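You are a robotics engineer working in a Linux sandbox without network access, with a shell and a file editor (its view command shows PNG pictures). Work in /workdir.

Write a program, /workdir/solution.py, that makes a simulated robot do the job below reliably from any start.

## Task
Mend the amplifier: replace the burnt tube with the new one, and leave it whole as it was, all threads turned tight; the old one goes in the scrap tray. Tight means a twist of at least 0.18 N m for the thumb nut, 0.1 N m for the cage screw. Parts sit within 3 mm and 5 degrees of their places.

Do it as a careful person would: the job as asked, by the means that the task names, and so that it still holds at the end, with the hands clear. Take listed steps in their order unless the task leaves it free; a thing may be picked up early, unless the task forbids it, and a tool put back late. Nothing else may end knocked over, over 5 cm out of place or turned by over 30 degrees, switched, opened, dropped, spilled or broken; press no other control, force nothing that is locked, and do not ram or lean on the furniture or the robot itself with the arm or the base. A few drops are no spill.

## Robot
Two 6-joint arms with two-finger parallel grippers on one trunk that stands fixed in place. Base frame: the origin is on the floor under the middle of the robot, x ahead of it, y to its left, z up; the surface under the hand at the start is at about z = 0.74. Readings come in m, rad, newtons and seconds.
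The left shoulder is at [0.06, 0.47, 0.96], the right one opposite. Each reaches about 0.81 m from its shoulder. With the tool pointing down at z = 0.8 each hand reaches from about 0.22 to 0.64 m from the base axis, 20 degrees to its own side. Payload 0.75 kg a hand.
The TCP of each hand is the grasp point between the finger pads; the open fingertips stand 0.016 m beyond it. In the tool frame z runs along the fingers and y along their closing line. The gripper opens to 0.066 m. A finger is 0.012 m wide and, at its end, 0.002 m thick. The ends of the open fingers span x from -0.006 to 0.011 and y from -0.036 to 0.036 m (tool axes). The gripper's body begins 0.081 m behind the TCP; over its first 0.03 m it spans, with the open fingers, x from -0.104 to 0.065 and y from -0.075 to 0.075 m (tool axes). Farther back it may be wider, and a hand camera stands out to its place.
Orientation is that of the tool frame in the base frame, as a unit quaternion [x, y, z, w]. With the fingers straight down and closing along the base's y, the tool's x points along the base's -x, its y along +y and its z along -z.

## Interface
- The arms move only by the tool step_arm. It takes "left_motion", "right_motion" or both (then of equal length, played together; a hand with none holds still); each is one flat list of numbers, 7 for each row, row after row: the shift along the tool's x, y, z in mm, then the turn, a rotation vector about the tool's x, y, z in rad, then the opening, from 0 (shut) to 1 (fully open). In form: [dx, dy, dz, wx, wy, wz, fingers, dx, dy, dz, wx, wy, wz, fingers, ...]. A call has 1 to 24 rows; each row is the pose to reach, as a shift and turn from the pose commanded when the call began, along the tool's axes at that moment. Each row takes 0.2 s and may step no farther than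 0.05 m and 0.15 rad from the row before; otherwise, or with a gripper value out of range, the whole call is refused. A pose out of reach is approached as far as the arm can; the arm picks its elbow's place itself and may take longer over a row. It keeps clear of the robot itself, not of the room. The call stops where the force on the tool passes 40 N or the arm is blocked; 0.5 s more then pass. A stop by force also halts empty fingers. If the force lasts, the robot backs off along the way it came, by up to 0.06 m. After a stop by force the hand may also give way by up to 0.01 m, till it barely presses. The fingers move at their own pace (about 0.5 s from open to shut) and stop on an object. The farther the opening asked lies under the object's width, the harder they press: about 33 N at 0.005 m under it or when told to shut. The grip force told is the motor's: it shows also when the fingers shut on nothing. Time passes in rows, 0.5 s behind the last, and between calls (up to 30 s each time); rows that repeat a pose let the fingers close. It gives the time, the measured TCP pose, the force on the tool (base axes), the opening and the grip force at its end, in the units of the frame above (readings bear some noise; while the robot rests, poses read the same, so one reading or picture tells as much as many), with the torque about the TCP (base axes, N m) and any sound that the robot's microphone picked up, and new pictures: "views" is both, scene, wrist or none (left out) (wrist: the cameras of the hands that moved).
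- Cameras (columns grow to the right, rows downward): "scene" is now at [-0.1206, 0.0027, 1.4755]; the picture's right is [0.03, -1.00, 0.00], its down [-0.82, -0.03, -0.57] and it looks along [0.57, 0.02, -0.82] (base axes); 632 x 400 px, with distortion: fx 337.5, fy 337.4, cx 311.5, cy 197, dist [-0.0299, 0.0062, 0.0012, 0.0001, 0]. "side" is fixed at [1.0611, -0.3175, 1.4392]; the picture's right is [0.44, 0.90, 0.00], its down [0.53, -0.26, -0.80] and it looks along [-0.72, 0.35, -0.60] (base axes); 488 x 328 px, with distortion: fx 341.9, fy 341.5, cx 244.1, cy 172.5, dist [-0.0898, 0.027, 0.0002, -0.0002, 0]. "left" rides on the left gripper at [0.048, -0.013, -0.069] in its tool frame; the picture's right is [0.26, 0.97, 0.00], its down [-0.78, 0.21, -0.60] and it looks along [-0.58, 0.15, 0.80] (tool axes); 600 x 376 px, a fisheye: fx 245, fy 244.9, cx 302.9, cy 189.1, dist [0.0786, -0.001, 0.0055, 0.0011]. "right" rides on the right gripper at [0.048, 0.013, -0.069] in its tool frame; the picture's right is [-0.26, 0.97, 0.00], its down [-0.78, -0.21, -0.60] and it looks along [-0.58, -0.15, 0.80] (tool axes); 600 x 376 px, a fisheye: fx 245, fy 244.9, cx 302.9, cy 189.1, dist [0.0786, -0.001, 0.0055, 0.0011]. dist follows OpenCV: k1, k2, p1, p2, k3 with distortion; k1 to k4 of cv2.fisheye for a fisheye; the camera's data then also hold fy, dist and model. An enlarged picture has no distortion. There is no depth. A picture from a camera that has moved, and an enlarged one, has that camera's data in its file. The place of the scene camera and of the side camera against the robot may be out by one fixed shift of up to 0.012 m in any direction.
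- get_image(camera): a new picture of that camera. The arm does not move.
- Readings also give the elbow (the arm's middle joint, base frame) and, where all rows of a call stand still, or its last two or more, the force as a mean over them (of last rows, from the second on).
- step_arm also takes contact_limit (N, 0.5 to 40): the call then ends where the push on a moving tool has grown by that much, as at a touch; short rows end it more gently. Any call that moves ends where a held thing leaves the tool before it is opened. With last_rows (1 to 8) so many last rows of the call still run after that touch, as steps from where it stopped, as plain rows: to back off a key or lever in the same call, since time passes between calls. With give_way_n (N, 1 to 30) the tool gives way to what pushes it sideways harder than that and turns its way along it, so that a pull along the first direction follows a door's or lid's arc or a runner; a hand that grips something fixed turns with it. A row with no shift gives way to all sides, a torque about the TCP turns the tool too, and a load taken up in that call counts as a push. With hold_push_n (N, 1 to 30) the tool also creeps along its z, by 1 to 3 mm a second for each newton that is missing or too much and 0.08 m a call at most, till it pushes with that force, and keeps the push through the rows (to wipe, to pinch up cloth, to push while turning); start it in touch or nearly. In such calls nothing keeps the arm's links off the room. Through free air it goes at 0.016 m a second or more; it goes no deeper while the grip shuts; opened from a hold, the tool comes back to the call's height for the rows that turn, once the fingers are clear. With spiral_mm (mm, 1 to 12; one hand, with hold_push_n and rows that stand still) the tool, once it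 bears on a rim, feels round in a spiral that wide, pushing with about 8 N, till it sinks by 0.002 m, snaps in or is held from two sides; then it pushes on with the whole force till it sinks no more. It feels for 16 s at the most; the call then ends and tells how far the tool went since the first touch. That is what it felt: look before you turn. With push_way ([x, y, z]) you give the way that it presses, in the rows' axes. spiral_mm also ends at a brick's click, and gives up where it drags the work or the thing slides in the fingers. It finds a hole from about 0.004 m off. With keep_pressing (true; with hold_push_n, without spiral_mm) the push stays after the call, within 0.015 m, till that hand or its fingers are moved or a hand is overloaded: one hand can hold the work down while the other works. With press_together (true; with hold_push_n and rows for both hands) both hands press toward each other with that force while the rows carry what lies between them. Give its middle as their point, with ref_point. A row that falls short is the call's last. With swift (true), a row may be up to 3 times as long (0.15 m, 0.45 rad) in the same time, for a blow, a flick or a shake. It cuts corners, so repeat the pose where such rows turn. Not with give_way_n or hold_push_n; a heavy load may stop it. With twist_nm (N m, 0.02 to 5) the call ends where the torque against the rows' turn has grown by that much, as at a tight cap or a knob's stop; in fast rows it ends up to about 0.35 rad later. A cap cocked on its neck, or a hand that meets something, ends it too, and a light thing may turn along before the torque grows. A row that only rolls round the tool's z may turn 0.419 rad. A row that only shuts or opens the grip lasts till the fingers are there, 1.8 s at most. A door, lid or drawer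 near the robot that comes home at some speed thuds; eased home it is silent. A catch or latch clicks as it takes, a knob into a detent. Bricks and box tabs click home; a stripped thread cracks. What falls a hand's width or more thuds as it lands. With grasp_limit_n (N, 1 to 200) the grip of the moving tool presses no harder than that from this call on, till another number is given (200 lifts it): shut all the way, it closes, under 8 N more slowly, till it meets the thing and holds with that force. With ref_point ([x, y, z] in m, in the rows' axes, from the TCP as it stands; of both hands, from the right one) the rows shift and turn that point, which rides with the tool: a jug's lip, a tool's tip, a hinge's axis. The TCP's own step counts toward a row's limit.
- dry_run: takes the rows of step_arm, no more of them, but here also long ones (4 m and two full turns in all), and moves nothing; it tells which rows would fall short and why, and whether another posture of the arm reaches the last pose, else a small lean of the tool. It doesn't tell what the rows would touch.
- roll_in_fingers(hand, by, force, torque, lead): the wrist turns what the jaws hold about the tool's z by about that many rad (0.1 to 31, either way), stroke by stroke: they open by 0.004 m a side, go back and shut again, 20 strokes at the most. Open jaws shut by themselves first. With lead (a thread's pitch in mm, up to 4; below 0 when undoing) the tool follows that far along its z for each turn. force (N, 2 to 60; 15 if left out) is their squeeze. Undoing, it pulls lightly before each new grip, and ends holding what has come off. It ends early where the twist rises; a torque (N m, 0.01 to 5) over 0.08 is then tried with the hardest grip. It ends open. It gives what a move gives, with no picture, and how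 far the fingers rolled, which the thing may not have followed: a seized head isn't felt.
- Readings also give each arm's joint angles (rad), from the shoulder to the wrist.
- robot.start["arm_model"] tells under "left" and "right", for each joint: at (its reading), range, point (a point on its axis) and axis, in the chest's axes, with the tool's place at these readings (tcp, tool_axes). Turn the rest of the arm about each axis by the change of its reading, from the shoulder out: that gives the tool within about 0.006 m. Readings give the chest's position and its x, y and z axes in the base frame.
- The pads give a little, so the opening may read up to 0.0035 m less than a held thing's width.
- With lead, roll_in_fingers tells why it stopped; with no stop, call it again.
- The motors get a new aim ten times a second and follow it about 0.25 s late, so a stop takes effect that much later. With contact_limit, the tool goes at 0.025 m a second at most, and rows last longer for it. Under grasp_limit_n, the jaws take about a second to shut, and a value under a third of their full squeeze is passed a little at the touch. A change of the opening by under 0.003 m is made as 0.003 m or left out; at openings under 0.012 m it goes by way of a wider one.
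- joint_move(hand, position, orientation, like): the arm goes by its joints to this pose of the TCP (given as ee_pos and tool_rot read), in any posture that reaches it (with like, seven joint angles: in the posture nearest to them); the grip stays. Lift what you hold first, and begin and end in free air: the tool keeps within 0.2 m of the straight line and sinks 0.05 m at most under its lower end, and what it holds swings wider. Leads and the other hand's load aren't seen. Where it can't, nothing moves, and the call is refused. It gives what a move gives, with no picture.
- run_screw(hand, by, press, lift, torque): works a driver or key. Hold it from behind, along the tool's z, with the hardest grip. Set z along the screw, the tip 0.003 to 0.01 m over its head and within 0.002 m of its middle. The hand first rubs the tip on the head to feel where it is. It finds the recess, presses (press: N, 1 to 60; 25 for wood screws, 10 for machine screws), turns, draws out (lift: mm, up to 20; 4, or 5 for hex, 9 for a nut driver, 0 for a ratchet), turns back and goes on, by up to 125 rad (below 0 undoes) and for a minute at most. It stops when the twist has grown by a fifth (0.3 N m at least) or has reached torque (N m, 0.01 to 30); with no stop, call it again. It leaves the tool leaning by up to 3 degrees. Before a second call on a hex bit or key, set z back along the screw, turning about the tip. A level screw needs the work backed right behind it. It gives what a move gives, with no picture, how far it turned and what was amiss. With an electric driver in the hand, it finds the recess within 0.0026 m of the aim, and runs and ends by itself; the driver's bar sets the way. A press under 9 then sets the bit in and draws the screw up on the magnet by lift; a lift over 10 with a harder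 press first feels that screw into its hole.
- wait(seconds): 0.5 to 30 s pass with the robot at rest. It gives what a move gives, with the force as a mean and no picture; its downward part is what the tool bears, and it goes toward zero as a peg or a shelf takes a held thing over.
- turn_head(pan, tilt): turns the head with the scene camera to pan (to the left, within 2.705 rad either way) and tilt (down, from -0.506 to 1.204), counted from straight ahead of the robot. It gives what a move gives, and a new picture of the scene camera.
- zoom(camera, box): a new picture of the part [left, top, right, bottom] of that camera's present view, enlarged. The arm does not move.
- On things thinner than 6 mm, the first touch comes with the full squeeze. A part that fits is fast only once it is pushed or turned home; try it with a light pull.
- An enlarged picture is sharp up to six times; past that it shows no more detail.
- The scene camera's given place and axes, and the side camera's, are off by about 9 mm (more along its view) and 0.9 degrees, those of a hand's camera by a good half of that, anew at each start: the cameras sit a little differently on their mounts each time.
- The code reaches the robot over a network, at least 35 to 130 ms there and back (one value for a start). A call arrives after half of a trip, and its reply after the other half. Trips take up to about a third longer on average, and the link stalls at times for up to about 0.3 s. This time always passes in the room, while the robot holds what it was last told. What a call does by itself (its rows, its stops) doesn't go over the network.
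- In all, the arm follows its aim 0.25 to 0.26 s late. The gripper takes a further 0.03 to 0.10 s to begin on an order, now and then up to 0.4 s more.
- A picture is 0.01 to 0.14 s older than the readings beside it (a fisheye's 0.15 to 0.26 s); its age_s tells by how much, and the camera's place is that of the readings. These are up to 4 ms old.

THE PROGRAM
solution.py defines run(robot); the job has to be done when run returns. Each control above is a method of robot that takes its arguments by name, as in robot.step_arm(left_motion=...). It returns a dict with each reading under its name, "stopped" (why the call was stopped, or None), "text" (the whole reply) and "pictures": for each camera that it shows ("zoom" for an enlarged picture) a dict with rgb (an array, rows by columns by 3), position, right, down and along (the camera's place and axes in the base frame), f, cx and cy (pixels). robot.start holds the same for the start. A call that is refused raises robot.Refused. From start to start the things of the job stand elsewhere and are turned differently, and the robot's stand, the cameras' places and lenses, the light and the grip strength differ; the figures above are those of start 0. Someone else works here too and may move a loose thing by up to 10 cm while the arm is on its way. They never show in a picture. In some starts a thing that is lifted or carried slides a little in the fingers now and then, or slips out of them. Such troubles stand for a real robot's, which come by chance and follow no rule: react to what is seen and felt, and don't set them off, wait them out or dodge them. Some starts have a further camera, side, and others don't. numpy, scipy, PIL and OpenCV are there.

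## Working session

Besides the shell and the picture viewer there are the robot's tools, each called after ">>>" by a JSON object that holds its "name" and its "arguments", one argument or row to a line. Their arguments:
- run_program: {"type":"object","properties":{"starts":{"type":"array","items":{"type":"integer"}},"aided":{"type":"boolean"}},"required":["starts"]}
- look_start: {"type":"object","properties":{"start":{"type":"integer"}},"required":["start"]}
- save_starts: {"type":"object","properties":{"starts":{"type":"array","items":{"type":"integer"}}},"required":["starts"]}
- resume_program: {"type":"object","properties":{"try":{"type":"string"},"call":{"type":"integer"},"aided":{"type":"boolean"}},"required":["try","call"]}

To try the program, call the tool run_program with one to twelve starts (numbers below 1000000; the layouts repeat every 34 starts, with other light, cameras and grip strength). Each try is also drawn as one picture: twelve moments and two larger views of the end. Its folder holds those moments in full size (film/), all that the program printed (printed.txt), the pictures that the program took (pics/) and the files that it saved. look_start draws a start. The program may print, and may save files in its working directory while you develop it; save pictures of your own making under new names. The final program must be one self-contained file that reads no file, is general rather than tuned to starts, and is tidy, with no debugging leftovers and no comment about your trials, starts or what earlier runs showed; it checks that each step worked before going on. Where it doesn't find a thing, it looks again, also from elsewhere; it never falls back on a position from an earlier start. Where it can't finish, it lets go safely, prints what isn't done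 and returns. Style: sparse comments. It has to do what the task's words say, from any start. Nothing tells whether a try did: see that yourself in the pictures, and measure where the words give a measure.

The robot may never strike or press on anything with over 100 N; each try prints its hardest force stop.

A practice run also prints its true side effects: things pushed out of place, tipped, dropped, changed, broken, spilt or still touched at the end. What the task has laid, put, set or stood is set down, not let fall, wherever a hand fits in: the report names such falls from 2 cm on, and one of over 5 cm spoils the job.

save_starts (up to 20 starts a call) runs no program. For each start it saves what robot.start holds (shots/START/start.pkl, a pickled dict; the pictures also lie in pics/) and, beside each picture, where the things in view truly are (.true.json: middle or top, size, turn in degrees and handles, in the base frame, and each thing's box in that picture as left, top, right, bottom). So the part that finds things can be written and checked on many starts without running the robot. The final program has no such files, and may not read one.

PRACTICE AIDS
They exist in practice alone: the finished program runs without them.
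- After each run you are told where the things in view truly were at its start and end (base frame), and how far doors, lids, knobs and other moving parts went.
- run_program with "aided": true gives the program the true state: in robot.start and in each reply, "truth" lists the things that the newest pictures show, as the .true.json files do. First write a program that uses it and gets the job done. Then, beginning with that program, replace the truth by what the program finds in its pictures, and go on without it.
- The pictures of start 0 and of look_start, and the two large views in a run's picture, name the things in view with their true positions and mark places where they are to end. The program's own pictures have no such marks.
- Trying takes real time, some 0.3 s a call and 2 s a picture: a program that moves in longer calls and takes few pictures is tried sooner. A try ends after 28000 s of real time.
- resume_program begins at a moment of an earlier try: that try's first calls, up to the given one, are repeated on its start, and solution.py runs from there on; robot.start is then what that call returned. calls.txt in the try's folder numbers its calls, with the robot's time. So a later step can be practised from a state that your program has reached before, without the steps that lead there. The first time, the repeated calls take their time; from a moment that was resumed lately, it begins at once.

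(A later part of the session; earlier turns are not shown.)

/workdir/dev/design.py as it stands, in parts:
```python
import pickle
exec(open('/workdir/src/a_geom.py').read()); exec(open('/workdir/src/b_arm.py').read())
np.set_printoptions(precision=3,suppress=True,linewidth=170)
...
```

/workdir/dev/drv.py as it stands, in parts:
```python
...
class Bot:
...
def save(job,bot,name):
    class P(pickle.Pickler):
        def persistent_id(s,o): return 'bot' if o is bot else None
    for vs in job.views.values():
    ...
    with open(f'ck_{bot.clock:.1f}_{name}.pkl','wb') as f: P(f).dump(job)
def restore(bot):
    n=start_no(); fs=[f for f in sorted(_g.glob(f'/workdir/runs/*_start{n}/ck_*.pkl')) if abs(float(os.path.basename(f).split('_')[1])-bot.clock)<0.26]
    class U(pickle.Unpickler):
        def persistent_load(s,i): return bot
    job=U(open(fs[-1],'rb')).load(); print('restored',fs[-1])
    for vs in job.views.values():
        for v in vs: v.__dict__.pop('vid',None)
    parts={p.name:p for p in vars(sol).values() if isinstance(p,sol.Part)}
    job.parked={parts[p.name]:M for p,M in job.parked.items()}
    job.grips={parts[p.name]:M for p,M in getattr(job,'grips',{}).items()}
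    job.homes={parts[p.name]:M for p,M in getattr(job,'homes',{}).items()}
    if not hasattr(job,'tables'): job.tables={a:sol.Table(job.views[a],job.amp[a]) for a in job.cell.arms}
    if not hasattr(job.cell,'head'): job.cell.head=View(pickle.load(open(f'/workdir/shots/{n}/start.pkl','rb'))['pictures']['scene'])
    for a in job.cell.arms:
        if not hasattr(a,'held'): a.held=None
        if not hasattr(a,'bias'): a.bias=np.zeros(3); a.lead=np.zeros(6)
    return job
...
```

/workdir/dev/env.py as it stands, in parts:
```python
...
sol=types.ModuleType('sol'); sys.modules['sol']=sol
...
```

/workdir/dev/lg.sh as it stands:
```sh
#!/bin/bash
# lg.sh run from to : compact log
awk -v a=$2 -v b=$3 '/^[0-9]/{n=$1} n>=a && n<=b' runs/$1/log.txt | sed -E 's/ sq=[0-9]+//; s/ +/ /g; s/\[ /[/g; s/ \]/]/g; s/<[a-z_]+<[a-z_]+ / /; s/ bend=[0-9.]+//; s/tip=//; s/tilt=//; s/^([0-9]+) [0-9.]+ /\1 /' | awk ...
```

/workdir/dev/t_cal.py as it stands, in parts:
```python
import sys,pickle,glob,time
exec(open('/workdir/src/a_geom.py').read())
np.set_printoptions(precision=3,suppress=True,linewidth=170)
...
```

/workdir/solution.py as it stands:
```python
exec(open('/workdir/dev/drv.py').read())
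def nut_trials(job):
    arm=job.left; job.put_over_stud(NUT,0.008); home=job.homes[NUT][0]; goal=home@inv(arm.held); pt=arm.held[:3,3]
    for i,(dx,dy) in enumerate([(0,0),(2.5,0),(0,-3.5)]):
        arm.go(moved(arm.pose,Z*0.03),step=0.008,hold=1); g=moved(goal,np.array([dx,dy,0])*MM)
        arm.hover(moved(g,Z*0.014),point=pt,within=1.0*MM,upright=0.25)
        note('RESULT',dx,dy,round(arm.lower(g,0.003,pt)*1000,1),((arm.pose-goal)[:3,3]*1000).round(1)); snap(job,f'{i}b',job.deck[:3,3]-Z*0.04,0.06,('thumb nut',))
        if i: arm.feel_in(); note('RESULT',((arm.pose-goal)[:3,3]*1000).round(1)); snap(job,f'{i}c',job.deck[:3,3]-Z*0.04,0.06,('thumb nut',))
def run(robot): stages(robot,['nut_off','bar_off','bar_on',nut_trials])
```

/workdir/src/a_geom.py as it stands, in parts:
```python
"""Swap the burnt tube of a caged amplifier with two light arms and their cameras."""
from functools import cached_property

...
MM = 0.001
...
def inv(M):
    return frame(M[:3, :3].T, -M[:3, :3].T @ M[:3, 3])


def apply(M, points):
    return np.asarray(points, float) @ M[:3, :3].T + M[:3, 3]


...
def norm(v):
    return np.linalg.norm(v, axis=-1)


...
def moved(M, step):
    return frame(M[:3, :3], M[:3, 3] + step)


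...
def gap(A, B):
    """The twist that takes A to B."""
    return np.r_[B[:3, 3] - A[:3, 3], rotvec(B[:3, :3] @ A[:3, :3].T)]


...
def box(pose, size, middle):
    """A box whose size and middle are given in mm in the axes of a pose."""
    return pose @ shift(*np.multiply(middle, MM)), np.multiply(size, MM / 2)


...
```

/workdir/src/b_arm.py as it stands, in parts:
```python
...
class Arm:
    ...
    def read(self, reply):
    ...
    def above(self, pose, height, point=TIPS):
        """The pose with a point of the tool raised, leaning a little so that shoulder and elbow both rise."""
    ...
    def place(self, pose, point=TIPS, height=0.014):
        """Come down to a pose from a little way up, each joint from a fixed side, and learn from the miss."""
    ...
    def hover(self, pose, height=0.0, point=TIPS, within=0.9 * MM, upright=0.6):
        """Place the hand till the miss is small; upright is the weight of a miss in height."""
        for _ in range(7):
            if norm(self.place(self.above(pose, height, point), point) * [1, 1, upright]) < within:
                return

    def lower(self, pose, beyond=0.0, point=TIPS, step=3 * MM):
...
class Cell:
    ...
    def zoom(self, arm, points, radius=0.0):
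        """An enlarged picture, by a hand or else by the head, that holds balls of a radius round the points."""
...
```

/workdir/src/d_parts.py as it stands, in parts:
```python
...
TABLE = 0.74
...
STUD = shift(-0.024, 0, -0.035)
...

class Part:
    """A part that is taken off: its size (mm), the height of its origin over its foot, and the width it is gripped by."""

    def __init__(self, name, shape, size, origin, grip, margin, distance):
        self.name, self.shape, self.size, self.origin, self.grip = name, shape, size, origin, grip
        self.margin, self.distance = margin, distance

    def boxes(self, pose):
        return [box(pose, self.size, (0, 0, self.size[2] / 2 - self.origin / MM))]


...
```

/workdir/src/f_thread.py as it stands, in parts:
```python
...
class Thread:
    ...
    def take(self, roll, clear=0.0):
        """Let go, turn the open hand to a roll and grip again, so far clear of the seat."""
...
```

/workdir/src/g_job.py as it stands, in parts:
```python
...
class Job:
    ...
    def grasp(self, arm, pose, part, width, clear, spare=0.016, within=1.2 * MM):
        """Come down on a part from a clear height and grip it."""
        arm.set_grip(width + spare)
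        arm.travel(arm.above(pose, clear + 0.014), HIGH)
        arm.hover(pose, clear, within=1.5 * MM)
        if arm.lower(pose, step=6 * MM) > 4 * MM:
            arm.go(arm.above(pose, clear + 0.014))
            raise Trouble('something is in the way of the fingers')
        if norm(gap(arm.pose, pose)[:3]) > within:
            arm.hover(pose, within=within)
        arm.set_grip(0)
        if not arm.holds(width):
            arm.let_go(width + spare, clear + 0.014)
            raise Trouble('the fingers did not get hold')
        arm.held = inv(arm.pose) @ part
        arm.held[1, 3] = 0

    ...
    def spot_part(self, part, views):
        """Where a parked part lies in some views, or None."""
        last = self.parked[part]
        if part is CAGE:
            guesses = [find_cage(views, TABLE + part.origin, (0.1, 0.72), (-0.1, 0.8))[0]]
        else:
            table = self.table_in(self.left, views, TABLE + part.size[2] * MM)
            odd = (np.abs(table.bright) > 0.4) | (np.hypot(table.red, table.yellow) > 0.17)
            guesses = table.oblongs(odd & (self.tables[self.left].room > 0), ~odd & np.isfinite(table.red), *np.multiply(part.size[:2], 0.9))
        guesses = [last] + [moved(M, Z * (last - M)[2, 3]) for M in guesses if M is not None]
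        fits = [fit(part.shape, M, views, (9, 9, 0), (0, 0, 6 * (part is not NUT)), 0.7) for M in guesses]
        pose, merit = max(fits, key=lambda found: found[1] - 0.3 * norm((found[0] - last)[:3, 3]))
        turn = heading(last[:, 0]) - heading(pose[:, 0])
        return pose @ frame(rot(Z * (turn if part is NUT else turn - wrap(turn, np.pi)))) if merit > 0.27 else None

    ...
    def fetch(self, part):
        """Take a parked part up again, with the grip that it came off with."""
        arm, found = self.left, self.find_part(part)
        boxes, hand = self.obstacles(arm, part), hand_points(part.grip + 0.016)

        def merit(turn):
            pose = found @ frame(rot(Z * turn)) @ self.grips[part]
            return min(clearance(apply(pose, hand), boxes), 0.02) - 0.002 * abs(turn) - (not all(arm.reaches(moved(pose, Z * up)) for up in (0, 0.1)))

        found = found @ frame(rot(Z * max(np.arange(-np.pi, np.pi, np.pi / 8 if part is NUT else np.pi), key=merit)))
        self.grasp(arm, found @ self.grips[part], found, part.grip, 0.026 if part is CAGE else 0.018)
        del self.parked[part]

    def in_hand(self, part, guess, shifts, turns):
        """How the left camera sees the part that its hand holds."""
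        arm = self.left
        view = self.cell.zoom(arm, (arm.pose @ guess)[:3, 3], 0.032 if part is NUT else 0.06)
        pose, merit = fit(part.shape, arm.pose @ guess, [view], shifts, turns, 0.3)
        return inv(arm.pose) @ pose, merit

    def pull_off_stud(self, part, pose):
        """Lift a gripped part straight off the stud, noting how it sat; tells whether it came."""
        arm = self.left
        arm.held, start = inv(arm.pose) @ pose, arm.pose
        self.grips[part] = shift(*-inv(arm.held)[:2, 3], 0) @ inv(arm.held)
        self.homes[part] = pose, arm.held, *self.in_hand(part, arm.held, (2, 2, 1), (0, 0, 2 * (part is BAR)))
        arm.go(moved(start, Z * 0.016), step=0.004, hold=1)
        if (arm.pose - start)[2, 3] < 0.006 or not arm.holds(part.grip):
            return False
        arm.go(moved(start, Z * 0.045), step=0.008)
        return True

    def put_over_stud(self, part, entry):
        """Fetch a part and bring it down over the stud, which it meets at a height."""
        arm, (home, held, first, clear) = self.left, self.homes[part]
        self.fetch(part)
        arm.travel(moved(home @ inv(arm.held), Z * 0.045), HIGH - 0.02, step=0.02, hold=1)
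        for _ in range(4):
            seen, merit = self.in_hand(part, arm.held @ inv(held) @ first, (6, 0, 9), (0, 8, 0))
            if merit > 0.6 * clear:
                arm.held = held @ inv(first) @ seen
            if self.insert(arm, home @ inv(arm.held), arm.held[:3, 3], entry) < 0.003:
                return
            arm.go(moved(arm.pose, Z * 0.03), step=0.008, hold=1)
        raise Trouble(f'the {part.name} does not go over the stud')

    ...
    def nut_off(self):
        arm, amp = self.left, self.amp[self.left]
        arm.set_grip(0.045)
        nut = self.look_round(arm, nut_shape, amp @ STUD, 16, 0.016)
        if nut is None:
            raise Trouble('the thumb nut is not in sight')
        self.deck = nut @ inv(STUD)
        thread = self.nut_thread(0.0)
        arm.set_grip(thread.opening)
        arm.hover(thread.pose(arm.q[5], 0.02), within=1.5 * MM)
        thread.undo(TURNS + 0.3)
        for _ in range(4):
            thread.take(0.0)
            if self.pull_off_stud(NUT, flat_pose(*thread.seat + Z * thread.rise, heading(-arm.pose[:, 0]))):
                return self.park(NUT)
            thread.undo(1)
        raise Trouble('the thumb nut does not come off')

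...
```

```bash
cd /workdir; dev/lg.sh 045_start68 141 160 | cut -c1-260 | sed -E 's/ bias[^|]*//'; grep -n "57 N" runs/045_start68/log.txt | cut -c1-330
```

```text
141 l go n=15 [444.7 360.5 770.6] [-2.7 0.5] q6=-1.284 w=42.9 F=[2.5 -1.3 4.7] 
142 l place n=6 [443.7 359. 756.7] [-1.4 0.3] q6=-1.283 w=42.9 F=[2. -1.1 4.8]  miss [0.3 1.2 -0.6]
143 l lower n=5 [443.5 360.1 740.] [-0.1 -0.2] q6=-1.284 w=42.6 F=[1.8 -0.2 10.2] 
144 l place n=7 [444.6 360.7 740.] [0.2 -0.3] q6=-1.290 w=42.9 F=[4.4 -2.5 10.3]  miss [-0.6 -0.6 -1.9]
145 l place n=6 [445. 360.5 740.] [0.2 -0.4] q6=-1.293 w=42.9 F=[-4. 0.2 12.1]  miss [-1. -0.3 -1.9]
146 l place n=6 [445.1 358.9 740.1] [0.2 -0.4] q6=-1.292 w=43.3 F=[4.6 -1.1 16.1]  miss [-1.1 1.2 -2.1]
147 l place n=6 [445. 359.7 740.1] [0.4 -0.6] q6=-1.297 w=43.3 F=[4.4 -2.5 20.7]  miss [-1. 0.5 -2.1]
148 l place n=6 [445.1 359.6 740.2] [0.7 -0.5] q6=-1.291 w=43.7 F=[2.5 -2.4 24.3]  miss [-1.1 0.6 -2.2]
149 l place n=6 [444.7 360.2 739.9] [0.5 -0.4] q6=-1.291 w=44.1 F=[0.8 -1.6 27.9]  miss [-0.7 -0.1 -1.9]
150 l place n=6 [445.8 359.6 740.2] [1.3 -0.7] q6=-1.297 w=44.1 F=[2.9 -2.3 33.]  miss [-1.8 0.6 -2.2]
151 l set_grip n=1 [437.9 359.2 740.] [-0.3 -0.7] q6=-1.286 w=39.5 F=[-7.2 0.6 8.8] stops so far: 1, the hardest at 57 N | stopped in row 1 (left hand): the force on the 
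152 l set_grip n=1 [437.7 359.3 740.] [-0.4 -0.7] q6=-1.285 w=41.0 F=[-4.2 -0.3 8.] stops so far: 1, the hardest at 57 N
153 l go n=3 [443.9 358.4 776.3] [-1.2 -0.1] q6=-1.286 w=42.6 F=[-0.1 -0.2 -9.3] stops so far: 1, the hardest at 57 N
205:151 571.4 l set_grip<grasp<fetch n=1 tip=[437.9 359.2 740. ] tilt=[-0.3 -0.7] q6=-1.286 bend=1.73 w=39.5 sq=0 F=[-7.2  0.6  8.8] stops so far: 1, the hardest at 57 N | stopped in row 1 (left hand): the force on the tool passed its limit at 57 N (the readings are from after the stop); the commanded pose is now the measured on
206:152 572.1 l set_grip<let_go<grasp n=1 tip=[437.7 359.3 740. ] tilt=[-0.4 -0.7] q6=-1.285 bend=1.73 w=41.0 sq=0 F=[-4.2 -0.3  8. ] stops so far: 1, the hardest at 57 N
207:153 573.3 l go<let_go<grasp n=3 tip=[443.9 358.4 776.3] tilt=[-1.2 -0.1] q6=-1.286 bend=1.68 w=42.6 sq=0 F=[-0.1 -0.2 -9.3] stops so far: 1, the hardest at 57 N
```

```bash
cd /workdir; python - <<'E'
s=open('src/b_arm.py').read()
s=s.replace('''        for _ in range(7):
            if norm(self.place(self.above(pose, height, point), point) * [1, 1, upright]) < within:
                return
''','''        last = 0.0
        for _ in range(7):
            miss = self.place(self.above(pose, height, point), point)
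            rests = max(miss[2], last) < -MM and abs(miss[2] - last) < 0.3 * MM
            if rests or norm(miss * [1, 1, upright]) < within:
                return
            last = miss[2]
''')
open('src/b_arm.py','w').write(s)
s=open('src/g_job.py').read()
s=s.replace("        self.deck = nut @ inv(STUD)\n","        self.deck = moved(amp, (nut - amp @ STUD)[:3, 3] * [1, 1, 0])\n")
s=s.replace("            thread.take(0.0)\n","            thread.take(0.0, 0.003)\n")
s=s.replace("if merit > 0.27 else None","if merit > part.merit else None")
s=s.replace('''        self.grasp(arm, found @ self.grips[part], found, part.grip, 0.026 if part is CAGE else 0.018)
''','''        pose = found @ self.grips[part]
        pose = moved(pose, Z * max(0, TABLE + 0.002 - apply(pose, hand)[:, 2].min()))
        self.grasp(arm, pose, found, part.grip, 0.026 if part is CAGE else 0.018)
''')
a=s.index('    def in_hand'); b=s.index('    def pull_off_stud')
s=s[:a]+'''    def in_hand(self, part, guess, *ranges):
        """How the left camera sees the part that its hand holds; a wider range has to fit clearly better."""
        arm = self.left
        view = self.cell.zoom(arm, (arm.pose @ guess)[:3, 3], 0.032 if part is NUT else 0.06)
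        fits = [fit(part.shape, arm.pose @ guess, [view], *limits, 0.3) for limits in ranges]
        pose, merit = fits[int(np.argmax([merit - 0.04 * k for k, (_, merit) in enumerate(fits)]))]
        return inv(arm.pose) @ pose, merit

'''+s[b:]
s=s.replace("self.in_hand(part, arm.held, (2, 2, 1), (0, 0, 2 * (part is BAR)))","self.in_hand(part, arm.held, ((2, 2, 1), (0, 0, 2 * (part is BAR))))")
s=s.replace("self.in_hand(part, arm.held @ inv(held) @ first, (6, 0, 9), (0, 8, 0))","self.in_hand(part, arm.held @ inv(held) @ first, ((4, 0, 1), (0, 0, 0)), ((6, 0, 10), (0, 10, 0)))")
s=s.replace("            arm.hover(pose, within=within)\n","            arm.hover(pose, within=within, upright=0.4)\n")
s=s.replace("        if norm(gap(arm.pose, pose)[:3]) > within:","        if norm(gap(arm.pose, pose)[:3] * [1, 1, 0.4]) > within:")
open('src/g_job.py','w').write(s)
s=open('src/d_parts.py').read()
a=s.index('class Part')
s=s[:a]+'''@dataclass(frozen=True)
class Part:
    """A part that is taken off and parked."""
    name: str
    shape: object
    size: tuple       # mm
    origin: float     # height of its origin over its foot
    grip: float       # width between the fingers
    margin: float     # bare table wanted round it
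    distance: float   # distance wanted from other things
    merit: float      # the least merit of a true fit

    def boxes(self, pose):
        return [box(pose, self.size, (0, 0, self.size[2] / 2 - self.origin / MM))]


CAGE = Part('cage', cage_shape, (252, 102, 154), 0.124, 0.014, 0.025, 0.22, 0.33)
NUT = Part('thumb nut', nut_shape, (27, 27, 16), 0.0, 0.027, 0.05, 0.09, 0.42)
BAR = Part('retainer bar', bar_shape, (106, 36, 12), 0.012, 0.037, 0.04, 0.08, 0.27)
'''
open('src/d_parts.py','w').write(s)
s=open('src/a_geom.py').read()
s=s.replace("from functools import","from dataclasses import dataclass\nfrom functools import")
open('src/a_geom.py','w').write(s)
s=open('dev/drv.py').read()
s=s.replace("        def persistent_id(s,o): return 'bot' if o is bot else None","        def persistent_id(s,o): return 'bot' if o is bot else ('part:'+o.name if isinstance(o,sol.Part) else None)")
s=s.replace("""        def persistent_load(s,i): return bot
""","""        def persistent_load(s,i): return bot if i=='bot' else next(p for p in vars(sol).values() if isinstance(p,sol.Part) and p.name==i[5:])
        def find_class(s,m,n): return OldPart if n=='Part' else super().find_class(m,n)
""").replace("def restore(bot):","class OldPart: pass\ndef restore(bot):")
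open('dev/drv.py','w').write(s)
E
sed -i "s/\['nut_off','bar_off','bar_on',nut_trials\]/[nut_trials]/" solution.py
```

```text
(no output)
```

>>> {"name": "resume_program", "arguments": {
  "try": "045_start68",
  "call": 297,
  "aided": true
}}

```text
start 68: the program ran to its end; ended at 612 s after 44 calls; force stops 0; side effects: pa nut is still touched; picture: runs/046_start68/film.png
truly, at the start (base frame, m): tube retainer bar middle [0.409, 0.134, 0.879], turned -90.0 degrees; tube cage middle [0.409, 0.11, 0.873], turned -90.0 degrees; rectifier tube middle [0.409, 0.044, 0.838], turned -90.0 degrees; tube middle [0.409, 0.098, 0.842], turned -90.0 degrees; tube middle [0.317, -0.064, 0.755], turned 11.0 degrees; thumb nut middle [0.409, 0.134, 0.893], turned -90.0 degrees; cage screw middle [0.409, 0.218, 0.916], turned -90.0 degrees; cage screw middle [0.409, 0.002, 0.916], turned -90.0 degrees; burnt tube middle [0.409, 0.17, 0.842], turned -90.0 degrees; scrap top [0.47, -0.274, 0.744], turned -108.0 degrees; tube power amplifier middle [0.445, 0.11, 0.829], turned -90.0 degrees; cross screwdriver middle [0.497, -0.129, 0.755], turned -6.0 degrees; scrap tray middle [0.47, -0.274, 0.756], turned -108.0 degrees; leaflet middle [0.702, 0.244, 0.873], turned -76.0 degrees
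truly, at the end (base frame, m): tube retainer bar middle [0.409, 0.134, 0.879], turned -89.0 degrees; tube cage middle [0.434, 0.495, 0.817], turned 0.0 degrees; rectifier tube middle [0.409, 0.044, 0.838], turned -90.0 degrees; tube middle [0.409, 0.098, 0.842], turned -90.0 degrees; tube middle [0.317, -0.064, 0.755], turned 11.0 degrees; thumb nut middle [0.41, 0.133, 0.9], turned 16.0 degrees; cage screw middle [0.325, 0.495, 0.86], turned 133.0 degrees; burnt tube middle [0.409, 0.17, 0.842], turned -90.0 degrees; scrap top [0.47, -0.274, 0.744], turned -108.0 degrees; tube power amplifier middle [0.445, 0.11, 0.829], turned -90.0 degrees; cross screwdriver middle [0.497, -0.129, 0.755], turned -6.0 degrees; leaflet middle [0.702, 0.244, 0.873], turned -76.0 degrees; scrap tray middle [0.47, -0.274, 0.756], turned -108.0 degrees; medium diffuser block middle [0.58, -0.535, 0.778], turned 95.0 degrees
restored /workdir/runs/045_start68/ck_534.1_bar_on.pkl
nut_trials ok t=612 n=44 real=69
```

```bash
cd /workdir; grep -E "RESULT|snap|====|fit.*v=1|insert|feel_in" runs/046_start68/log.txt | sed -E 's/ +/ /g; s/<[a-z_<]+ n=/ n=/; s/q6.*F=//; s/the commanded.*//' | cut -c1-220
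```

```text
# ===== nut_trials
# fit5 nut_shape v=1 at [408.2 133.2 938.1] moved [-0.1 0.1 0.7] [0. 0. 0.] merit 0.68
# fit6 nut_shape v=1 at [408.9 132.5 937.9] moved [ 0.6 -0.6 0.5] [-2. -2. -0.] merit 0.71
17 567.2 l place n=6 tip=[407.3 132.5 908. ] tilt=[ 0.4 -0.4] [ 0.4 -1.9 4.2] 
18 569.2 l place n=7 tip=[406.7 133.3 908.8] tilt=[ 0.2 -0.4] [ 1.6 -2.3 5.8] 
19 571.2 l lower n=7 tip=[407.9 134. 893.3] tilt=[ 0.2 -0.4] [ 3.4 -3.2 7.2] 
20 572.1 l lower n=2 tip=[408. 134. 893.2] tilt=[ 0.3 -0.5] [ 2.7 -4.3 9.9] 
# RESULT 0 0 0.7 [0.6 0.1 0.7]
# snap 0b [('thumb nut', [0.409, 0.134, 0.899], 14.0, 0)]
# RESULT 2.5 0 8.1 [ 5.3 -2.1 8.1]
# snap 1b [('thumb nut', [0.414, 0.132, 0.905], 15.0, 11)]
32 594.5 l feel_in n=2 tip=[409.4 133. 896.8] tilt=[ 0.6 -1.5] [-1.6 1.5 1.2] the left tool went since the first touch: [-0.0033, 0.002, -0.0057] | stopped in row 2 (left hand): it sank and bears again, or is held from t
# RESULT [ 1.7 -0.3 2.6]
# snap 1c [('thumb nut', [0.41, 0.134, 0.9], 15.0, 13)]
# RESULT 0 -3.5 7.8 [ 2.8 -5.7 7.8]
# snap 2b [('thumb nut', [0.411, 0.128, 0.905], 16.0, 13)]
42 611.1 l feel_in n=2 tip=[409. 132.4 896.6] tilt=[ 1.2 -1.1] [-1. 0.8 -0.4] the left tool went since the first touch: [-0.0015, 0.0046, -0.0056] | stopped in row 2 (left hand): it sank and bears again, or is held from 
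# RESULT [ 1.2 -1.1 2.4]
# snap 2c [('thumb nut', [0.41, 0.133, 0.9], 16.0, 13)]
```

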